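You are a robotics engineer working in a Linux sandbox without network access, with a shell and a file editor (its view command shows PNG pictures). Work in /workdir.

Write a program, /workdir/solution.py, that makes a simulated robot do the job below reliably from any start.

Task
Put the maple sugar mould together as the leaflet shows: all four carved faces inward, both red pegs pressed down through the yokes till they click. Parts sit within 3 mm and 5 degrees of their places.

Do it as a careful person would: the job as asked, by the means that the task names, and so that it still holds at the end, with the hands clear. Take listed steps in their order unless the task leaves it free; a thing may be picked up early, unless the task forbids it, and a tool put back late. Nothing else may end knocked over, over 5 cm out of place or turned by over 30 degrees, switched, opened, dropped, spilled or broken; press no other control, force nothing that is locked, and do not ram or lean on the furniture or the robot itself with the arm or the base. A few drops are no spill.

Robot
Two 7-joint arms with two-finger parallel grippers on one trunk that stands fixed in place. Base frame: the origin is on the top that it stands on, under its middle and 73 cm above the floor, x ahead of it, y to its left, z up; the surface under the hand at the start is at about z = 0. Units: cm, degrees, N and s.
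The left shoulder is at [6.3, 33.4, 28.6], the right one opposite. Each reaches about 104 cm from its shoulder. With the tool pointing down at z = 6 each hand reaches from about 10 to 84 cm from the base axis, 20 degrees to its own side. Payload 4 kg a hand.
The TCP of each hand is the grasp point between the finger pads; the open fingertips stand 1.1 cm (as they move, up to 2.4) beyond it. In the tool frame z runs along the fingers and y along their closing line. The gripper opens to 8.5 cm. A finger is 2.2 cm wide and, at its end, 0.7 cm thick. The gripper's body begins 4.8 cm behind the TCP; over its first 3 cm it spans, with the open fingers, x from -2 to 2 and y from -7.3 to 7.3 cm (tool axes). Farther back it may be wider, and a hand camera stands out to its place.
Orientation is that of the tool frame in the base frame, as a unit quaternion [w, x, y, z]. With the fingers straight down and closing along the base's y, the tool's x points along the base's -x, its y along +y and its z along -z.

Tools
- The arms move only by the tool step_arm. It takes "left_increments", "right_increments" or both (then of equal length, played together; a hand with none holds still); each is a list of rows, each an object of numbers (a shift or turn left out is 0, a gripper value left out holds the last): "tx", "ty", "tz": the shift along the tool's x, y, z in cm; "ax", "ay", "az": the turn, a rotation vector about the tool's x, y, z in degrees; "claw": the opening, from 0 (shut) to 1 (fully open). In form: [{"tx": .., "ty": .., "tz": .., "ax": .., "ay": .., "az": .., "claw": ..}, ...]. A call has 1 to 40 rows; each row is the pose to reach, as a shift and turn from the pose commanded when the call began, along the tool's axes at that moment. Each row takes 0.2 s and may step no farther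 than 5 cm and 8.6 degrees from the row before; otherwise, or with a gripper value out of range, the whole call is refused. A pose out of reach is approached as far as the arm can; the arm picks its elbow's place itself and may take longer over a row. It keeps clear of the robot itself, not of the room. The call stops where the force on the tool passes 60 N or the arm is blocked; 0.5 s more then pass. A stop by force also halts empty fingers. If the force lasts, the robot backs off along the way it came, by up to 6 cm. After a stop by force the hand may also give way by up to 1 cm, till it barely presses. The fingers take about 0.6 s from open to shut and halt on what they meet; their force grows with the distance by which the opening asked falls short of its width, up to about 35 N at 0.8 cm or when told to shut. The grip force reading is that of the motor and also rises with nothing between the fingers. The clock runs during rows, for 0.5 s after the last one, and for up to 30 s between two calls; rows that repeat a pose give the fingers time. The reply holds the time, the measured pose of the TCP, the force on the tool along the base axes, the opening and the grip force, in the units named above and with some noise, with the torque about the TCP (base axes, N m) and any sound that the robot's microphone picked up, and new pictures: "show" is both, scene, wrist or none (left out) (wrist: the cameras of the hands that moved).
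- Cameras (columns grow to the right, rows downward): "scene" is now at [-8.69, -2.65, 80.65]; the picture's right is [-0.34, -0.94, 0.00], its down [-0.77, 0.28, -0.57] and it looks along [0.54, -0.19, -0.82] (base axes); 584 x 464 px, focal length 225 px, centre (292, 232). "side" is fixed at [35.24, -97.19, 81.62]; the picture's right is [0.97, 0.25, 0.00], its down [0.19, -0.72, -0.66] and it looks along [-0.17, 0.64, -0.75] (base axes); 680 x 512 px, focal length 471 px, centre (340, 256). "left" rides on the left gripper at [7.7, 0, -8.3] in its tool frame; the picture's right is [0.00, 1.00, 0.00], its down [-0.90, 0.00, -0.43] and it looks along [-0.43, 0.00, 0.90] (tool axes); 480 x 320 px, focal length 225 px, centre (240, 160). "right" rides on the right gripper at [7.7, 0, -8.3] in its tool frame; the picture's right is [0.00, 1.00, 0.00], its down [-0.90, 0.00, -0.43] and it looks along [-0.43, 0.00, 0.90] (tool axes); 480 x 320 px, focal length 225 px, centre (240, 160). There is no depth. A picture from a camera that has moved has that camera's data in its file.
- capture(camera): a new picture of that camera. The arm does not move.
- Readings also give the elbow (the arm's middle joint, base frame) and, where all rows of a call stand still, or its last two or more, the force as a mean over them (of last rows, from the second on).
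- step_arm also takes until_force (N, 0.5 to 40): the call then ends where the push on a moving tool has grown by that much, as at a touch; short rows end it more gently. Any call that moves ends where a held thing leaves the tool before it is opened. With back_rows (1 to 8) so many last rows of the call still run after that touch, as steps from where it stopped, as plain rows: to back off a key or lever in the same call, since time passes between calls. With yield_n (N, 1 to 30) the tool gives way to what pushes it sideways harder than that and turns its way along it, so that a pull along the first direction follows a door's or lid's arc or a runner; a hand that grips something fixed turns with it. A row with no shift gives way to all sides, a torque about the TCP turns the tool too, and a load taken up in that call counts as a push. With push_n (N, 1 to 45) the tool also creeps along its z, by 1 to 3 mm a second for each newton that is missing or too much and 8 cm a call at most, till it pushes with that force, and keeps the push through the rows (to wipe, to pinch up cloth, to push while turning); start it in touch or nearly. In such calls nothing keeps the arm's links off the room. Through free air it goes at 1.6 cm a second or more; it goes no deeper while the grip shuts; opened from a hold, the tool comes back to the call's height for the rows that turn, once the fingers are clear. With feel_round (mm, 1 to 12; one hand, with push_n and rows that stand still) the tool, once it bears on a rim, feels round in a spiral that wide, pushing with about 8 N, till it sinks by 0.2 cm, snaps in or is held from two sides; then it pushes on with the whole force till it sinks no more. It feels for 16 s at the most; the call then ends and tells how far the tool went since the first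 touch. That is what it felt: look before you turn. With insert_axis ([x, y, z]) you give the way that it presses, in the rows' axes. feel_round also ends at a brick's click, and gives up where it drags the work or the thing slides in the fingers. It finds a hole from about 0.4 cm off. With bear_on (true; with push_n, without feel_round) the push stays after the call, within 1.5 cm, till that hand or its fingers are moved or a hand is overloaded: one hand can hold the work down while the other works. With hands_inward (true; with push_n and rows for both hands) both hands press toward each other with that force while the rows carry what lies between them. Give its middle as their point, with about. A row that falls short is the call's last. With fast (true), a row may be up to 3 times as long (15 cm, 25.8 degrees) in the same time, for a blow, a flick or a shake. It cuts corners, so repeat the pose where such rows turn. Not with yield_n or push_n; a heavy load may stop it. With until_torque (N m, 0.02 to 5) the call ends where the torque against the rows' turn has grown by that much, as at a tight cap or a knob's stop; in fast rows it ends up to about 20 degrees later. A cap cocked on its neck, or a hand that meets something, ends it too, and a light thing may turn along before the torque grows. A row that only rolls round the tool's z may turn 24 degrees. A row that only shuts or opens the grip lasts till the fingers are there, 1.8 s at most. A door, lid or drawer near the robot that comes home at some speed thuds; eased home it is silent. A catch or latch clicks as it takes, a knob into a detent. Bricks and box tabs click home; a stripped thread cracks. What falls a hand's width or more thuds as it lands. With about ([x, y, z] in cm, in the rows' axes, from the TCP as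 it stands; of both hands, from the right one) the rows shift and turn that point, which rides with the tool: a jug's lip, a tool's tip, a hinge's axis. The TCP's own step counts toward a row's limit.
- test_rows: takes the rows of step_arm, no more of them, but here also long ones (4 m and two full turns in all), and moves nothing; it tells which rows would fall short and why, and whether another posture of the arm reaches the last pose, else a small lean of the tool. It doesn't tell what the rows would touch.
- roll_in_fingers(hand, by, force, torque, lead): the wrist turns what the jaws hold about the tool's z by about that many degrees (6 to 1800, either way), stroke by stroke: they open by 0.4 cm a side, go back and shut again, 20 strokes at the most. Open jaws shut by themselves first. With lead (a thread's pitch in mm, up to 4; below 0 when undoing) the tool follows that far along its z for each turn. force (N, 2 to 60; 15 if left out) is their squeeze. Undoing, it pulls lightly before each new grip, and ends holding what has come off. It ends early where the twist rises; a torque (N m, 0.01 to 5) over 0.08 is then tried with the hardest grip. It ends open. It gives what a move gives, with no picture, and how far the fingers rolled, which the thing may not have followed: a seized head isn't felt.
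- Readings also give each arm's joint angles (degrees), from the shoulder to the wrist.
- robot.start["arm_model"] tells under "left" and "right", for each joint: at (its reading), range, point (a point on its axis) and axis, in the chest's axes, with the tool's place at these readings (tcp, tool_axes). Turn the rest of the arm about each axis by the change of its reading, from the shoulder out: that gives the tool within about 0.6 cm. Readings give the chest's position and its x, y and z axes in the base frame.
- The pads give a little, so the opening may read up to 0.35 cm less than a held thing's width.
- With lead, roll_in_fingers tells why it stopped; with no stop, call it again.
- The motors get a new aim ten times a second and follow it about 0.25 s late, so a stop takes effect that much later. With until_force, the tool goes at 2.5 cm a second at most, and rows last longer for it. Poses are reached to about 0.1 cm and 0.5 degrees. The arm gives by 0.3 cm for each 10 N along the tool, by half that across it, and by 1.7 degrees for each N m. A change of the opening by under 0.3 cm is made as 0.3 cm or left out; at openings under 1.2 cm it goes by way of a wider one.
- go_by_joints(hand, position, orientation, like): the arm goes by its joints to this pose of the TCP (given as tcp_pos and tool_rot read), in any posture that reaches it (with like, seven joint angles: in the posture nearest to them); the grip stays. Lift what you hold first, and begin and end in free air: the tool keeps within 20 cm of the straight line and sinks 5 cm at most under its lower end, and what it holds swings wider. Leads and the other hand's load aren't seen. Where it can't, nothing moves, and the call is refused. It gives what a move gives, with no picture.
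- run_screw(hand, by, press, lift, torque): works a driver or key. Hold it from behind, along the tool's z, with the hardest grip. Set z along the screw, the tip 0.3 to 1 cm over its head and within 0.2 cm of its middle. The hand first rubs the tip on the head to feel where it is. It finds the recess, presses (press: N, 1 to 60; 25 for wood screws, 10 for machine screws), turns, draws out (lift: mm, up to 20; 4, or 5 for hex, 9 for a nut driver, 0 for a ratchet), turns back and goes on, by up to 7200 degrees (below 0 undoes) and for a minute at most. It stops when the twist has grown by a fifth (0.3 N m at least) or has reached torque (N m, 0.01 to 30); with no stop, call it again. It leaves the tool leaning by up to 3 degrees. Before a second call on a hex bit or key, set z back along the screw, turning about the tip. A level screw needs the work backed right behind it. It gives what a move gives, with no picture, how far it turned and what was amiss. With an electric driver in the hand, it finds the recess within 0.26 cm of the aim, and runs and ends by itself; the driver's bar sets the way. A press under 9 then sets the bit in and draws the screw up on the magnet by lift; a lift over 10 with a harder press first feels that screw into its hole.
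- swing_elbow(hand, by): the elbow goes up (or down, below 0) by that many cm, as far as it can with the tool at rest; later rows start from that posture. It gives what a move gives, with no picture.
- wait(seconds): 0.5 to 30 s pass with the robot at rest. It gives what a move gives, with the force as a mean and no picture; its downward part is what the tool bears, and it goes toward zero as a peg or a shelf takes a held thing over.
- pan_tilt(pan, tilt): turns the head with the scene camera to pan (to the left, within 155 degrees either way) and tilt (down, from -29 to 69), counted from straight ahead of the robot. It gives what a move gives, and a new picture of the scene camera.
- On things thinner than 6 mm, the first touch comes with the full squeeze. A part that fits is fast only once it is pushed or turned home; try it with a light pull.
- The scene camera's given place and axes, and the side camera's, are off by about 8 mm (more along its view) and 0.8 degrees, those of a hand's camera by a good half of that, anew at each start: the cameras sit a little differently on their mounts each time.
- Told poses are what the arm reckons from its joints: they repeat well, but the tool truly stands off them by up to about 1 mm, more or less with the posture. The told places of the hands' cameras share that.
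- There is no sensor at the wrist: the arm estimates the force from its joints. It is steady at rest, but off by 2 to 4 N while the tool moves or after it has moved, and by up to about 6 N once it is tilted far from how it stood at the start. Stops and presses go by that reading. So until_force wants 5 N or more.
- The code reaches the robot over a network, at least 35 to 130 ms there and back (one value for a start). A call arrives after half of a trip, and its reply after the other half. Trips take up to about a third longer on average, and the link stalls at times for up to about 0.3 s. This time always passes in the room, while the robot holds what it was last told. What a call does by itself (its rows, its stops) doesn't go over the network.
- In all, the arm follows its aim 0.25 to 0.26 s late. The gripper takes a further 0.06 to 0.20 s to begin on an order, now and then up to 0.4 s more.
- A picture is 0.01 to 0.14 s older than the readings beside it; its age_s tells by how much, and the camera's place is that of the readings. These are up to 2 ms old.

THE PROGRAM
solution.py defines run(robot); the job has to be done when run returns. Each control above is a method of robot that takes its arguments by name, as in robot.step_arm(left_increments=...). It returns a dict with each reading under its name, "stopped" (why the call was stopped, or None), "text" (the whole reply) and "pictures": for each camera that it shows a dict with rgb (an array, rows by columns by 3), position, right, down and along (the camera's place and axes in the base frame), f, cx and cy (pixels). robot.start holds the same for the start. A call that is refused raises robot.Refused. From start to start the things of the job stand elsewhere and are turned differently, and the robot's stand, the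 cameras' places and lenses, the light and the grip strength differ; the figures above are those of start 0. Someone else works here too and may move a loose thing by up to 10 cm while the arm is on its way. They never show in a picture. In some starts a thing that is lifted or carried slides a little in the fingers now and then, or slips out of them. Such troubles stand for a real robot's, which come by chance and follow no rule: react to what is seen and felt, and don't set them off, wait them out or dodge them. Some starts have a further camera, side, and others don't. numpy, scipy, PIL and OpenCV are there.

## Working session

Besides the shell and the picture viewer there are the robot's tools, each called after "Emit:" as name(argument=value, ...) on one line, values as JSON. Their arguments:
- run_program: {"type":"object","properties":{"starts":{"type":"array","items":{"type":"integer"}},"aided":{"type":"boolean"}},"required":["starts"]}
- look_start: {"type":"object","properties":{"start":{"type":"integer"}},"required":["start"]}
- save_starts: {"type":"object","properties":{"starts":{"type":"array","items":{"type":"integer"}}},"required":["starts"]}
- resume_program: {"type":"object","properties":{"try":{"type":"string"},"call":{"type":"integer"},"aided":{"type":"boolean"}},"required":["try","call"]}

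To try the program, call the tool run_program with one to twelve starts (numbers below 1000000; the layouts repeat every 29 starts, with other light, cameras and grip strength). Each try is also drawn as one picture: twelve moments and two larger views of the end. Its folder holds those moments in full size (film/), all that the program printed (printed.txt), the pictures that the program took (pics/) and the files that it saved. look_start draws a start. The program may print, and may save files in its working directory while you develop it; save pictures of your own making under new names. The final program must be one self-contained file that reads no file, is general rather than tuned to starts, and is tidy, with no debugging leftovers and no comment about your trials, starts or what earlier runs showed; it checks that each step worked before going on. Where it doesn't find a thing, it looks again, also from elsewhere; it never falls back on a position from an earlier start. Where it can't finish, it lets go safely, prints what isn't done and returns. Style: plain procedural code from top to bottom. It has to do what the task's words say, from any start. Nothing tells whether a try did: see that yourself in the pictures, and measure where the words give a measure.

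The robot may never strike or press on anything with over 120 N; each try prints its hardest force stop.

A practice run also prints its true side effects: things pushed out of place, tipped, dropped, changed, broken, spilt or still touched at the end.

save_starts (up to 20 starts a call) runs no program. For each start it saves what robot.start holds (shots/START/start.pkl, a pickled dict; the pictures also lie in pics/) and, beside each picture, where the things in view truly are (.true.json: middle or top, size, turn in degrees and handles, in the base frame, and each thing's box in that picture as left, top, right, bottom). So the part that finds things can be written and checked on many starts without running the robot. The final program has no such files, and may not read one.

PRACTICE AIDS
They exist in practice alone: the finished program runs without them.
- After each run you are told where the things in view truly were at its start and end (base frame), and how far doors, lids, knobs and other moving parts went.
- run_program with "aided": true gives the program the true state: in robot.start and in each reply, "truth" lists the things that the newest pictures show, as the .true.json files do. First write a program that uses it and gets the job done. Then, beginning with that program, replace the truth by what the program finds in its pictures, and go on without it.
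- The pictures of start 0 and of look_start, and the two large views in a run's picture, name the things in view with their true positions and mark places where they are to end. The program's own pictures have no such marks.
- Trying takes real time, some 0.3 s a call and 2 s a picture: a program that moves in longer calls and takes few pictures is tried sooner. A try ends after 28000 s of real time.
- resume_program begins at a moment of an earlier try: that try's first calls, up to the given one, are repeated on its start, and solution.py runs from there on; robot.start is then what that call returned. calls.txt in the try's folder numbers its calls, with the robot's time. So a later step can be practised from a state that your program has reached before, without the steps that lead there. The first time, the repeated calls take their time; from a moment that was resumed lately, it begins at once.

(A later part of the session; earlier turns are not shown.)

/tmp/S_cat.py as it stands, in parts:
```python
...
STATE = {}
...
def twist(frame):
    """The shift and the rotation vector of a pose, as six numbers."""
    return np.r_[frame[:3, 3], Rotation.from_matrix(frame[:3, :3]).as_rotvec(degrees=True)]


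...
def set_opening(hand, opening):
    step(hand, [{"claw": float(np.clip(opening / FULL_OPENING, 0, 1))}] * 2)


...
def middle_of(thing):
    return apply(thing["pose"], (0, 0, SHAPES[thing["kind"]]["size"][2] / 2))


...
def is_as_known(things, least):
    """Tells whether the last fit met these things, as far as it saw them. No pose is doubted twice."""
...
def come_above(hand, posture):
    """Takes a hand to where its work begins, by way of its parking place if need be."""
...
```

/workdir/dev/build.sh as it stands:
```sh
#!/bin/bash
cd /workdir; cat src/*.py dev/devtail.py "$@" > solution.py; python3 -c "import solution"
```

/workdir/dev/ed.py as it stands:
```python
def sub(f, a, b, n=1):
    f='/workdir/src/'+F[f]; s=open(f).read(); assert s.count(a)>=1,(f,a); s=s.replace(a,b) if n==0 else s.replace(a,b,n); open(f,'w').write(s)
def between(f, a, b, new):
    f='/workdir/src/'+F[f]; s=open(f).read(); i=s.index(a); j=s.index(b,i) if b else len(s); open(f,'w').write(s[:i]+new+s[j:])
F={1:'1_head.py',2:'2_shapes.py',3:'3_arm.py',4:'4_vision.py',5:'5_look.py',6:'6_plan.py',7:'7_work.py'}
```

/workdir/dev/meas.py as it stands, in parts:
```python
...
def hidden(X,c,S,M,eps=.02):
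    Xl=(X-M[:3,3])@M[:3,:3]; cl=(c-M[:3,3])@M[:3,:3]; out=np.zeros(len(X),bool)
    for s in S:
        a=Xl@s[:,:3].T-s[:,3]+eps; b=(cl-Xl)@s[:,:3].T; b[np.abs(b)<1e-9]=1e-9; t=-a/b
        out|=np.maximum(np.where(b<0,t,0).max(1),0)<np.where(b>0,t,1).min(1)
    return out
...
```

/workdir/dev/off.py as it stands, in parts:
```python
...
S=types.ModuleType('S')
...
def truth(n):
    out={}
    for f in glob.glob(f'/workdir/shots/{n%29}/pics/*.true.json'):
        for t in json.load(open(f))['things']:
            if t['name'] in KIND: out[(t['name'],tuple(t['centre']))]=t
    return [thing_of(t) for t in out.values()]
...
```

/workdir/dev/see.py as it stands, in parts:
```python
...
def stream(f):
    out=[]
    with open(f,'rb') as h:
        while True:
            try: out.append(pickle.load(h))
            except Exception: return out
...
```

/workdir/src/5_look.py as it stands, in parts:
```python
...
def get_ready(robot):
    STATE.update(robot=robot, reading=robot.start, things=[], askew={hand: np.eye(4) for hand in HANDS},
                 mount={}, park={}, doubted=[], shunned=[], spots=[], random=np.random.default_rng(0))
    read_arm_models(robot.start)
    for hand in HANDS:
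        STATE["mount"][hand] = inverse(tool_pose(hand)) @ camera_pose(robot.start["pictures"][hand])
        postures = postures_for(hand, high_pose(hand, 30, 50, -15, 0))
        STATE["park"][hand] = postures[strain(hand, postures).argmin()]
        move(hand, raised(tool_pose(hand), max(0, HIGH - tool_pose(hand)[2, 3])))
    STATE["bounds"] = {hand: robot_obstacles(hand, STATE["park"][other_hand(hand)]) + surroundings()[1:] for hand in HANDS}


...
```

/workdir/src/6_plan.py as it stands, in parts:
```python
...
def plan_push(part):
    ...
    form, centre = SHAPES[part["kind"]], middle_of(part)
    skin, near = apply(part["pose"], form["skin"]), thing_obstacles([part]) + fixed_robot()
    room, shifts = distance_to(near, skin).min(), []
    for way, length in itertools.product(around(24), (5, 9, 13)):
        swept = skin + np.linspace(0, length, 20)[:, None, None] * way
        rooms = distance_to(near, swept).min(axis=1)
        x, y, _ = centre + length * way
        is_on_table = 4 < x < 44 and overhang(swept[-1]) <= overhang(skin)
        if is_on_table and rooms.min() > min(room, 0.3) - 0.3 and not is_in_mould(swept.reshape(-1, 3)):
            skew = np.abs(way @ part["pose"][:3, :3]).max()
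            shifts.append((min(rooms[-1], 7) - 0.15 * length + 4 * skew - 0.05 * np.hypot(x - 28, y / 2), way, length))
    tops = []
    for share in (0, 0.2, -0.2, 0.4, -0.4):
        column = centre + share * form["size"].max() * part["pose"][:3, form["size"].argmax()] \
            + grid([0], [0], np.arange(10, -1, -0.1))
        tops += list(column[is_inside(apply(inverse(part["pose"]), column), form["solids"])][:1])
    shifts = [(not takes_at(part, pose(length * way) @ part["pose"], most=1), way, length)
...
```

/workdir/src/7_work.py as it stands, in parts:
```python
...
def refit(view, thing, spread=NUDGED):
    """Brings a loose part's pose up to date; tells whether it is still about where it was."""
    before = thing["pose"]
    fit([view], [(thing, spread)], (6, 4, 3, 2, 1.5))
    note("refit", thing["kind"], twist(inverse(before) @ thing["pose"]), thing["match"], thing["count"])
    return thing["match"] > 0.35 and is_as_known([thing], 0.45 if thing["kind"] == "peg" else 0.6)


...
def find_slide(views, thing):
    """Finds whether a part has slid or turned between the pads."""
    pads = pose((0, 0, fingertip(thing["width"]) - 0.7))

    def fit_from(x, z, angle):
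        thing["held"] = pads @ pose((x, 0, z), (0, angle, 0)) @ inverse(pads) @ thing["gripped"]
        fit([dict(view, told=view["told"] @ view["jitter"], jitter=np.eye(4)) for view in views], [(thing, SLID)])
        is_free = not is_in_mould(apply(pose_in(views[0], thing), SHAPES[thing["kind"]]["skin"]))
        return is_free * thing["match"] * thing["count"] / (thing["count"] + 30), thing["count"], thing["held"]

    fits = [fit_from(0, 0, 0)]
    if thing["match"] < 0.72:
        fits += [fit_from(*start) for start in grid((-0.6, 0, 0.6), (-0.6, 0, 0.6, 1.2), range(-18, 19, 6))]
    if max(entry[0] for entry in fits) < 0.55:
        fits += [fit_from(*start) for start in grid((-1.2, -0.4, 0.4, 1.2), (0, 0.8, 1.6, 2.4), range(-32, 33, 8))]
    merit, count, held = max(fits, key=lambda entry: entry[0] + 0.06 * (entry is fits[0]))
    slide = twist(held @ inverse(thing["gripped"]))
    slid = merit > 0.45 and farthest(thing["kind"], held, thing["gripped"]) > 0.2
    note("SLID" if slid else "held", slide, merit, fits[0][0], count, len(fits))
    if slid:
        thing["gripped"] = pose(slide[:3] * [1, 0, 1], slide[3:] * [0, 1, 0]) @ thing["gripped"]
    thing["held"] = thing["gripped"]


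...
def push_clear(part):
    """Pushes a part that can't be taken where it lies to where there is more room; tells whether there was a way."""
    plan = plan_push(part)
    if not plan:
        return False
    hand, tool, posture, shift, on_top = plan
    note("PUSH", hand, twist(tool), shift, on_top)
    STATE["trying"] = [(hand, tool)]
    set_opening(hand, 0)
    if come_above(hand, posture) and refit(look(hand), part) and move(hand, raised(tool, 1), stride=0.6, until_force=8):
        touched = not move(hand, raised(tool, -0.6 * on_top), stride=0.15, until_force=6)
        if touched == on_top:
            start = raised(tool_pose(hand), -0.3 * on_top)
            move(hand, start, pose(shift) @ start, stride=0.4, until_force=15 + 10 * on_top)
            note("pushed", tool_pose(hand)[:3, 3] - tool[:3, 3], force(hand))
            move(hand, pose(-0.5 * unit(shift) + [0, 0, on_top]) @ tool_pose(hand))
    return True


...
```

```bash
cd /workdir; export OMP_NUM_THREADS=1; sed -i 's/if max(entry\[0\] for entry in fits) < 0.55:/if max(entry[0] for entry in fits) < 0.5:/' src/7_work.py; grep "PUSH\|pushed\|FAILED\|plan \|DROP\|STOP\|found end\|NO PLAN\|picked" runs/019_start114/log.txt | sed -n '1,75p' | cut -c1-230
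```

```text
[36 98s] found end [((0.92), 728, [19.0, -54.7, 0.0, -0.0, 0.0, -110.7]), ((0.88), 993, [29.5, -44.4, 0.0, 0.0, -0.0, -83.6])]
[48 166s] found end [((0.93), 821, [19.0, -54.8, 0.0, -0.0, -0.0, -110.5]), ((0.9), 1375, [29.5, -44.5, 0.0, 0.0, -0.0, -82.8])]
[50 187s] plan side left 0.617 [   0.       0.       6.298 -180.       0.       0.   ] mould [ 14.253 -14.547   1.389  -0.086  -0.082  -4.479]
[59 215s] picked [-0.042 -0.008 -0.019 -0.205 -0.309  0.308] 1.470
[82 255s] plan side left 28.182 [  -2.6      0.       6.298 -180.       0.       0.   ] mould [ 13.844 -21.387   1.399  -0.209   0.08  175.709]
[91 280s] picked [-0.003  0.032  0.028 -0.021 -0.195 -0.135] 1.530
[108 336s] plan end right 62.738 [  0.85    0.      7.171 173.867  -0.    -46.587] mould [  9.108 -17.594   2.194  -0.138  -0.059  85.847]
[118 375s] picked [-0.071  0.033 -0.01  -0.21   0.131 -0.023] 1.410
[122 385s] DROP left the tool travel end [ 23.57 -24.33  19.47]
[124 388s] FAILED
[161 502s] found end [((0.95), 937, [23.2, -25.9, 0.7, 90.2, -6.0, -5.2]), ((0.9), 973, [29.5, -44.4, 0.0, 0.5, -0.2, -83.5]), ((0.43), 1483, [41.8, 2.4, 7.9, -126.2, 125.0, -1.7])]
[185 589s] found end [((0.95), 1811, [23.1, -25.9, 0.7, 90.2, -5.8, -5.1]), ((0.9), 1487, [29.5, -44.5, 0.0, 0.5, -0.2, -83.0])]
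[185 589s] PUSH left [ 22.577 -30.096   3.934 134.839 103.465 -17.752] [-5.699  1.527  0.   ] True
[192 637s] STOP step_arm stopped in row 12 (left hand): the force on the tool changed by as much as was asked; the commanded pose now lies on the
[193 641s] pushed [-5.577  1.356  0.086] [-0.9  0.5  2.6]
[194 642s] FAILED
[230 750s] found end [((0.91), 967, [29.5, -44.4, 0.0, 0.5, -0.2, -83.5]), ((0.93), 614, [17.6, -24.3, 0.7, 89.8, -5.6, -5.4]), ((0.45), 846, [19.1, -18.3, 2.2, 0.2, 0.2, -94.5])]
[244 810s] found end [((0.94), 1087, [17.5, -24.3, 0.7, 89.8, -5.2, -5.0]), ((0.91), 1285, [29.5, -44.5, 0.0, 0.5, -0.2, -82.9])]
[244 810s] plan end left 74.125 [  0.      1.472   1.2    69.282  69.282 -69.282] stage [  27.95    -3.377    0.7     29.582 -110.402 -110.402]
[253 860s] FAILED
[288 968s] found end [((0.91), 965, [29.5, -44.4, 0.0, 0.5, -0.2, -83.5]), ((0.93), 615, [17.6, -24.3, 0.7, 89.8, -5.6, -5.4])]
[305 1028s] found end [((0.95), 1191, [17.6, -24.3, 0.7, 89.8, -5.6, -5.4]), ((0.91), 1225, [29.5, -44.5, 0.0, 0.5, -0.2, -83.1])]
[305 1028s] plan end left 129.939 [  0.      1.472   1.2    69.282  69.282 -69.282] stage [ 26.     -3.9     0.7     0.    127.279 127.279]
[314 1085s] FAILED
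[348 1192s] found end [((0.91), 963, [29.5, -44.5, 0.0, 0.5, -0.2, -83.6]), ((0.94), 612, [17.6, -24.3, 0.7, 89.8, -5.7, -5.5])]
[368 1262s] found end [((0.94), 1207, [17.6, -24.3, 0.7, 89.8, -5.6, -5.4]), ((0.9), 1092, [29.5, -44.5, 0.0, 0.5, -0.2, -83.3])]
[371 1280s] PUSH left [ 16.995 -28.533   3.928 134.839 103.465 -17.752] [ 5.699 -1.527  0.   ] True
[378 1303s] STOP step_arm stopped in row 11 (left hand): the force on the tool changed by as much as was asked; the commanded pose now lies on the
[379 1306s] pushed [ 5.695 -1.587  0.072] [-2.5  1.6  5.1]
[380 1307s] FAILED
[416 1415s] found end [((0.94), 939, [23.3, -25.9, 0.7, 90.2, -6.6, -4.9]), ((0.9), 973, [29.5, -44.4, 0.0, 0.6, -0.3, -83.6]), ((0.43), 1527, [41.8, 2.8, 7.8, -126.2, 125.7, -3.3])]
[441 1505s] found end [((0.94), 1823, [23.3, -25.9, 0.7, 90.2, -6.6, -4.9]), ((0.89), 1626, [29.5, -44.5, 0.0, 0.6, -0.3, -83.2])]
[441 1505s] PUSH right [  23.064  -29.872    3.948 -168.768   22.219   45.221] [-5.699  1.527  0.   ] True
[447 1537s] STOP step_arm stopped in row 9 (right hand): the force on the tool changed by as much as was asked; the commanded pose now lies on the
[448 1541s] pushed [-5.634  1.452  0.062] [-0.1 -2.8 11.1]
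[449 1542s] FAILED
[485 1656s] found end [((0.92), 971, [29.5, -44.4, -0.0, 0.6, -0.2, -83.6]), ((0.94), 621, [17.7, -24.4, 0.6, 89.4, -5.9, -5.3]), ((0.46), 805, [19.2, -18.4, 2.2, 0.3, -1.1, -94.6])]
[501 1719s] found end [((0.95), 1099, [17.6, -24.5, 0.6, 89.4, -5.6, -4.9]), ((0.91), 1289, [29.5, -44.5, -0.0, 0.6, -0.2, -82.9])]
[501 1719s] PUSH right [  18.103  -28.592    3.75   -17.648 -134.052   -7.31 ] [ 5.699 -1.527  0.   ] True
[505 1744s] FAILED
[541 1864s] found end [((0.94), 617, [17.7, -24.4, 0.6, 89.4, -5.6, -5.0]), ((0.9), 973, [29.5, -44.4, -0.0, 0.6, -0.2, -83.5])]
[555 1921s] found end [((0.94), 1144, [17.6, -24.4, 0.6, 89.4, -5.4, -4.8]), ((0.9), 1255, [29.5, -44.5, -0.0, 0.6, -0.2, -83.1])]
[555 1921s] PUSH left [  16.831  -28.225    3.918 -175.04    23.044   23.044] [ 5.699 -1.527  0.   ] True
[562 1964s] STOP step_arm stopped in row 11 (left hand): the force on the tool changed by as much as was asked; the commanded pose now lies on the
[563 1968s] pushed [ 5.649 -1.645  0.062] [-2.9  1.7  3.1]
[564 1969s] FAILED
[600 2073s] found end [((0.94), 927, [23.2, -25.9, 0.7, 90.3, -6.4, -5.4]), ((0.9), 967, [29.5, -44.4, 0.0, 0.5, -0.2, -83.6]), ((0.44), 847, [19.1, -18.4, 2.2, 0.4, -0.3, -94.7])]
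[619 2148s] found end [((0.94), 1801, [23.2, -25.9, 0.7, 90.3, -6.2, -5.3]), ((0.89), 1402, [29.5, -44.5, 0.0, 0.5, -0.2, -83.1])]
[619 2148s] PUSH left [ 22.784 -30.15    3.941 102.013 132.946 -13.43 ] [ 2.562 -9.563  0.   ] True
[626 2198s] STOP step_arm stopped in row 11 (left hand): the force on the tool changed by as much as was asked; the commanded pose now lies on the
[627 2204s] pushed [ 2.636 -9.51   0.059] [0.4 2.6 2.9]
[628 2205s] FAILED
[663 2301s] found end [((0.95), 895, [25.6, -35.2, 0.8, 90.7, -6.6, -4.7]), ((0.93), 1011, [29.5, -44.4, 0.0, 0.5, -0.2, -83.3]), ((0.46), 807, [19.1, -18.4, 2.2, 0.4, -0.4, -94.7])]
[682 2386s] found end [((0.95), 1854, [25.6, -35.2, 0.8, 90.7, -6.6, -4.7]), ((0.91), 1728, [29.5, -44.5, 0.0, 0.5, -0.2, -83.1])]
[682 2386s] plan end left 88.180 [  0.      1.834   3.309  58.11   58.11  -75.73 ] stage [  27.95    -3.377    0.7     29.582 -110.402 -110.402]
[693 2441s] picked [-0.023 -0.027  0.038 -0.346  0.157 -0.038] 6.210
[703 2473s] STOP step_arm stopped in row 12 (left hand): the force on the tool changed by as much as was asked; the commanded pose now lies on the
[707 2478s] plan end right 99.472 [  0.      1.544   4.394 100.84  100.84  -41.769] stage [ 26.   0.   0.   0.   0. -60.]
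[717 2507s] picked [-0.002  0.07  -0.05  -0.259 -0.147 -0.294] 6.210
[725 2533s] STOP step_arm stopped in row 13 (right hand): the force on the tool changed by as much as was asked; the commanded pose now lies on th
[732 2549s] plan end left 0.523 [   0.       0.       7.399 -180.       0.       0.   ] mould [ 19.053 -18.316   2.227   0.078  -0.201 -94.31 ]
[741 2586s] picked [-0.005 -0.016 -0.035  0.291  0.202 -0.14 ] 1.410
[764 2623s] plan end right 104.243 [  0.85    0.      7.171 173.867  -0.    -46.587] mould [  9.096 -17.617   2.197  -0.184  -0.104  85.437]
[774 2654s] picked [-0.062  0.016 -0.013  0.271 -0.267 -0.222] 1.410
[800 2701s] plan yoke left 34.359 [  5.45    0.      3.186   0.    180.      0.   ] mould [  6.589 -17.329   5.985  -0.194  -0.101  85.454]
[810 2738s] FAILED
[847 2840s] found end []
[862 2910s] found end []
[862 2910s] plan yoke left 52.035 [  -5.45     0.       3.186 -180.       0.       0.   ] mould [ 21.554 -18.59    6.039   0.082  -0.189 -94.453]
[873 2957s] picked [-0.054 -0.002 -0.029  0.219 -0.143  0.163] 2.010
[896 2991s] plan yoke right 157.427 [  5.143   0.      4.26  173.867  -0.    -46.587] mould [  6.568 -17.461   5.993  -0.16   -0.098  85.56 ]
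[906 3021s] picked [-0.068  0.007 -0.021  0.228 -0.216 -0.122] 2.010
[924 3061s] STOP step_arm stopped in row 9 (right hand): the force on the tool changed by as much as was asked; the commanded pose now lies on the
[934 3079s] plan peg right 50.120 [  0.436   0.     10.229 178.46   -0.    -23.495] mould [ 21.647 -18.736   1.922  -0.073  -0.202  -4.88 ]
[945 3128s] picked [-0.077  0.008  0.044 -0.144 -0.021  0.033] 2.010
```

```bash
cd /workdir; export OMP_NUM_THREADS=1; grep "^\[\(24[4-9]\|25[0-3]\|30[5-9]\|31[0-4]\|50[1-5]\|80[0-9]\|810\) " runs/019_start114/log.txt | grep -v "found\|seated\|carving" | cut -c1-200; python3 dev/see.py runs/019_start114 | tr -d "'" | grep -o "(\(24[4-9]\|25[0-3]\|30[5-9]\|31[0-4]\|50[1-5]\|80[0-9]\), .)" | tr '\n' ' ';  python3 dev/see.py runs/019_start114 244 252 313 504 809 -s 1.1 -c 3
```

```text
[244 810s] plan end left 74.125 [  0.      1.472   1.2    69.282  69.282 -69.282] stage [  27.95    -3.377    0.7     29.582 -110.402 -110.402]
[249 853s] refit end [ 0.115 -0.     0.005 -0.002 -0.74  -0.001] 0.945 105.000
[249 853s] around [('end', (0.95), 106), ('yoke', (0.96), 225), ('yoke', (0.96), 210)]
[251 858s] refit end [-0.014  0.     0.022 -0.001 -0.076 -0.   ] 0.880 71.000
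[253 860s] refit end [ 0.  0. -0.  0.  0.  0.] 0.000 0.000
[253 860s] FAILED
[305 1028s] plan end left 129.939 [  0.      1.472   1.2    69.282  69.282 -69.282] stage [ 26.     -3.9     0.7     0.    127.279 127.279]
[310 1078s] refit end [ 0.083 -0.     0.012 -0.001 -0.365 -0.   ] 0.929 109.000
[310 1078s] around [('end', (0.94), 109), ('yoke', (0.96), 211), ('yoke', (0.96), 225)]
[312 1083s] refit end [-0.035  0.     0.013 -0.001 -0.142 -0.   ] 0.885 70.000
[314 1085s] refit end [ 0. -0.  0. -0. -0. -0.] 0.000 0.000
[314 1085s] FAILED
[501 1719s] PUSH right [  18.103  -28.592    3.75   -17.648 -134.052   -7.31 ] [ 5.699 -1.527  0.   ] True
[505 1744s] refit end [ 0.  0.  0. -0. -0.  0.] 0.000 0.000
[505 1744s] FAILED
[800 2701s] plan yoke left 34.359 [  5.45    0.      3.186   0.    180.      0.   ] mould [  6.589 -17.329   5.985  -0.194  -0.101  85.454]
[808 2734s] refit yoke [ 0.066  0.039 -0.    -0.    -0.     0.005] 0.933 130.500
[808 2734s] around [('yoke', (0.78), 119), ('yoke', (0.94), 130)]
[810 2738s] refit yoke [-0.    -0.001 -0.    -0.     0.    -0.008] 0.000 119.800
[810 2738s] FAILED
(244, r) (249, l) (251, l) (253, l) (305, r) (310, l) (312, l) (314, l) (501, r) (505, r) (800, r) (808, l) 
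```

View /tmp/a.png

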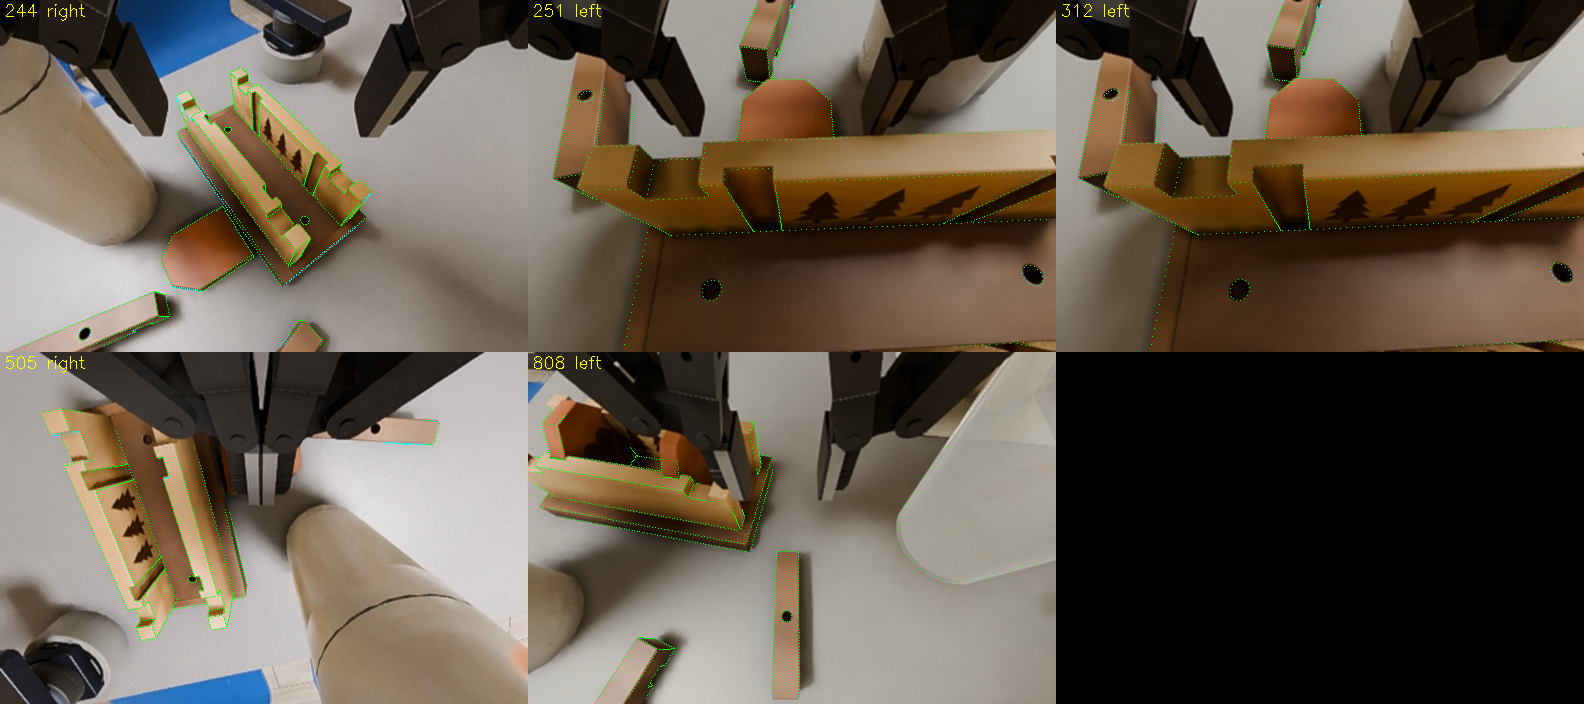

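```bash
cd /workdir/dev; export OMP_NUM_THREADS=1; python3 - <<'E'
from ed import *
sub(7,'''    """Brings a loose part's pose up to date; tells whether it is still about where it was."""''','''    """Brings a loose part's pose up to date; tells whether it is still about where it was, unless it is hidden."""''')
sub(7,'''    return thing["match"] > 0.35 and is_as_known([thing], 0.45 if thing["kind"] == "peg" else 0.6)''',
'''    return thing["count"] < 20 or thing["match"] > 0.28 and is_as_known([thing], 0.45 if thing["kind"] == "peg" else 0.6)''')
sub(6,'''        if is_on_table and rooms.min()''','''        is_new = all(np.hypot(x - old[0], y - old[1]) > 3 for old in STATE["cramped"])
        if is_on_table and is_new and rooms.min()''')
sub(7,'''    STATE["trying"] = [(hand, tool)]
    set_opening(hand, 0)
    if come_above(hand, posture) and refit''','''    STATE["trying"] = [(hand, tool)]
    STATE["cramped"].append(middle_of(part))
    set_opening(hand, 0)
    if come_above(hand, posture) and refit''')
sub(5,'''doubted=[], shunned=[], spots=[],''','''doubted=[], shunned=[], cramped=[], spots=[],''')
E
cat > /tmp/q5.py <<'E'
import sys,re,os; sys.path.insert(0,'/workdir/dev')
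from see import *
for n in range(29):
    T=truth(n); p=[t for t in T if t['kind']=='pitcher']
    b=[t for t in T if t['kind']=='base']
    print(n,[S.twist(t['pose'])[[0,1,5]].round(0).tolist() for t in p[:1]],end='; ')
print()
for R in sorted(glob.glob('/workdir/runs/01[6-9]*')):
    n=int(R.split('start')[1]); ST=stream(R+'/states.pkl'); T=truth(n); out=[]
    for kind in ('pitcher','tumbler','leaflet'):
        tr=[t['pose'][:2,3] for t in T if t['kind']==kind]
        errs=[max(min([np.linalg.norm(t['pose'][:2,3]-x) for t in s['things'] if t['kind']==kind]+[99]) for x in tr) for s in ST[::10] if len(s['things'])>8 and tr]
        if errs and max(errs)>1.0: out.append((kind,round(max(errs),1),round(np.mean(np.array(errs)>1),2)))
    if out: print(R[-12:],out)
E
python3 /tmp/q5.py
```

```text
0 [[50.0, -15.0, 120.0]]; 1 [[45.0, 10.0, 120.0]]; 2 [[45.0, 0.0, 120.0]]; 3 [[50.0, -15.0, 120.0]]; 4 [[50.0, 5.0, 120.0]]; 5 [[45.0, 0.0, 120.0]]; 6 [[45.0, 20.0, 120.0]]; 7 [[45.0, 10.0, 120.0]]; 8 [[50.0, 0.0, 120.0]]; 9 [[45.0, -20.0, 120.0]]; 10 [[50.0, 5.0, 120.0]]; 11 [[50.0, -15.0, 120.0]]; 12 [[50.0, -15.0, 120.0]]; 13 [[50.0, 5.0, 120.0]]; 14 [[50.0, -5.0, 120.0]]; 15 [[50.0, -5.0, 120.0]]; 16 [[40.0, 15.0, 120.0]]; 17 [[50.0, 15.0, 120.0]]; 18 [[50.0, 15.0, 120.0]]; 19 [[50.0, 5.0, 120.0]]; 20 [[50.0, -15.0, 120.0]]; 21 [[50.0, 15.0, 120.0]]; 22 [[50.0, 5.0, 120.0]]; 23 [[50.0, 5.0, 120.0]]; 24 [[50.0, -5.0, 120.0]]; 25 [[50.0, 5.0, 120.0]]; 26 [[50.0, 15.0, 120.0]]; 27 [[45.0, -20.0, 120.0]]; 28 [[45.0, 10.0, 120.0]]; 
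018_start105 [('pitcher', np.float64(2.1), np.float64(0.19))]
019_start122 [('pitcher', np.float64(92.4), np.float64(0.6)), ('tumbler', np.float64(2.4), np.float64(0.6))]
```

```bash
cd /workdir; dev/build.sh
```

```text
(no output)
```

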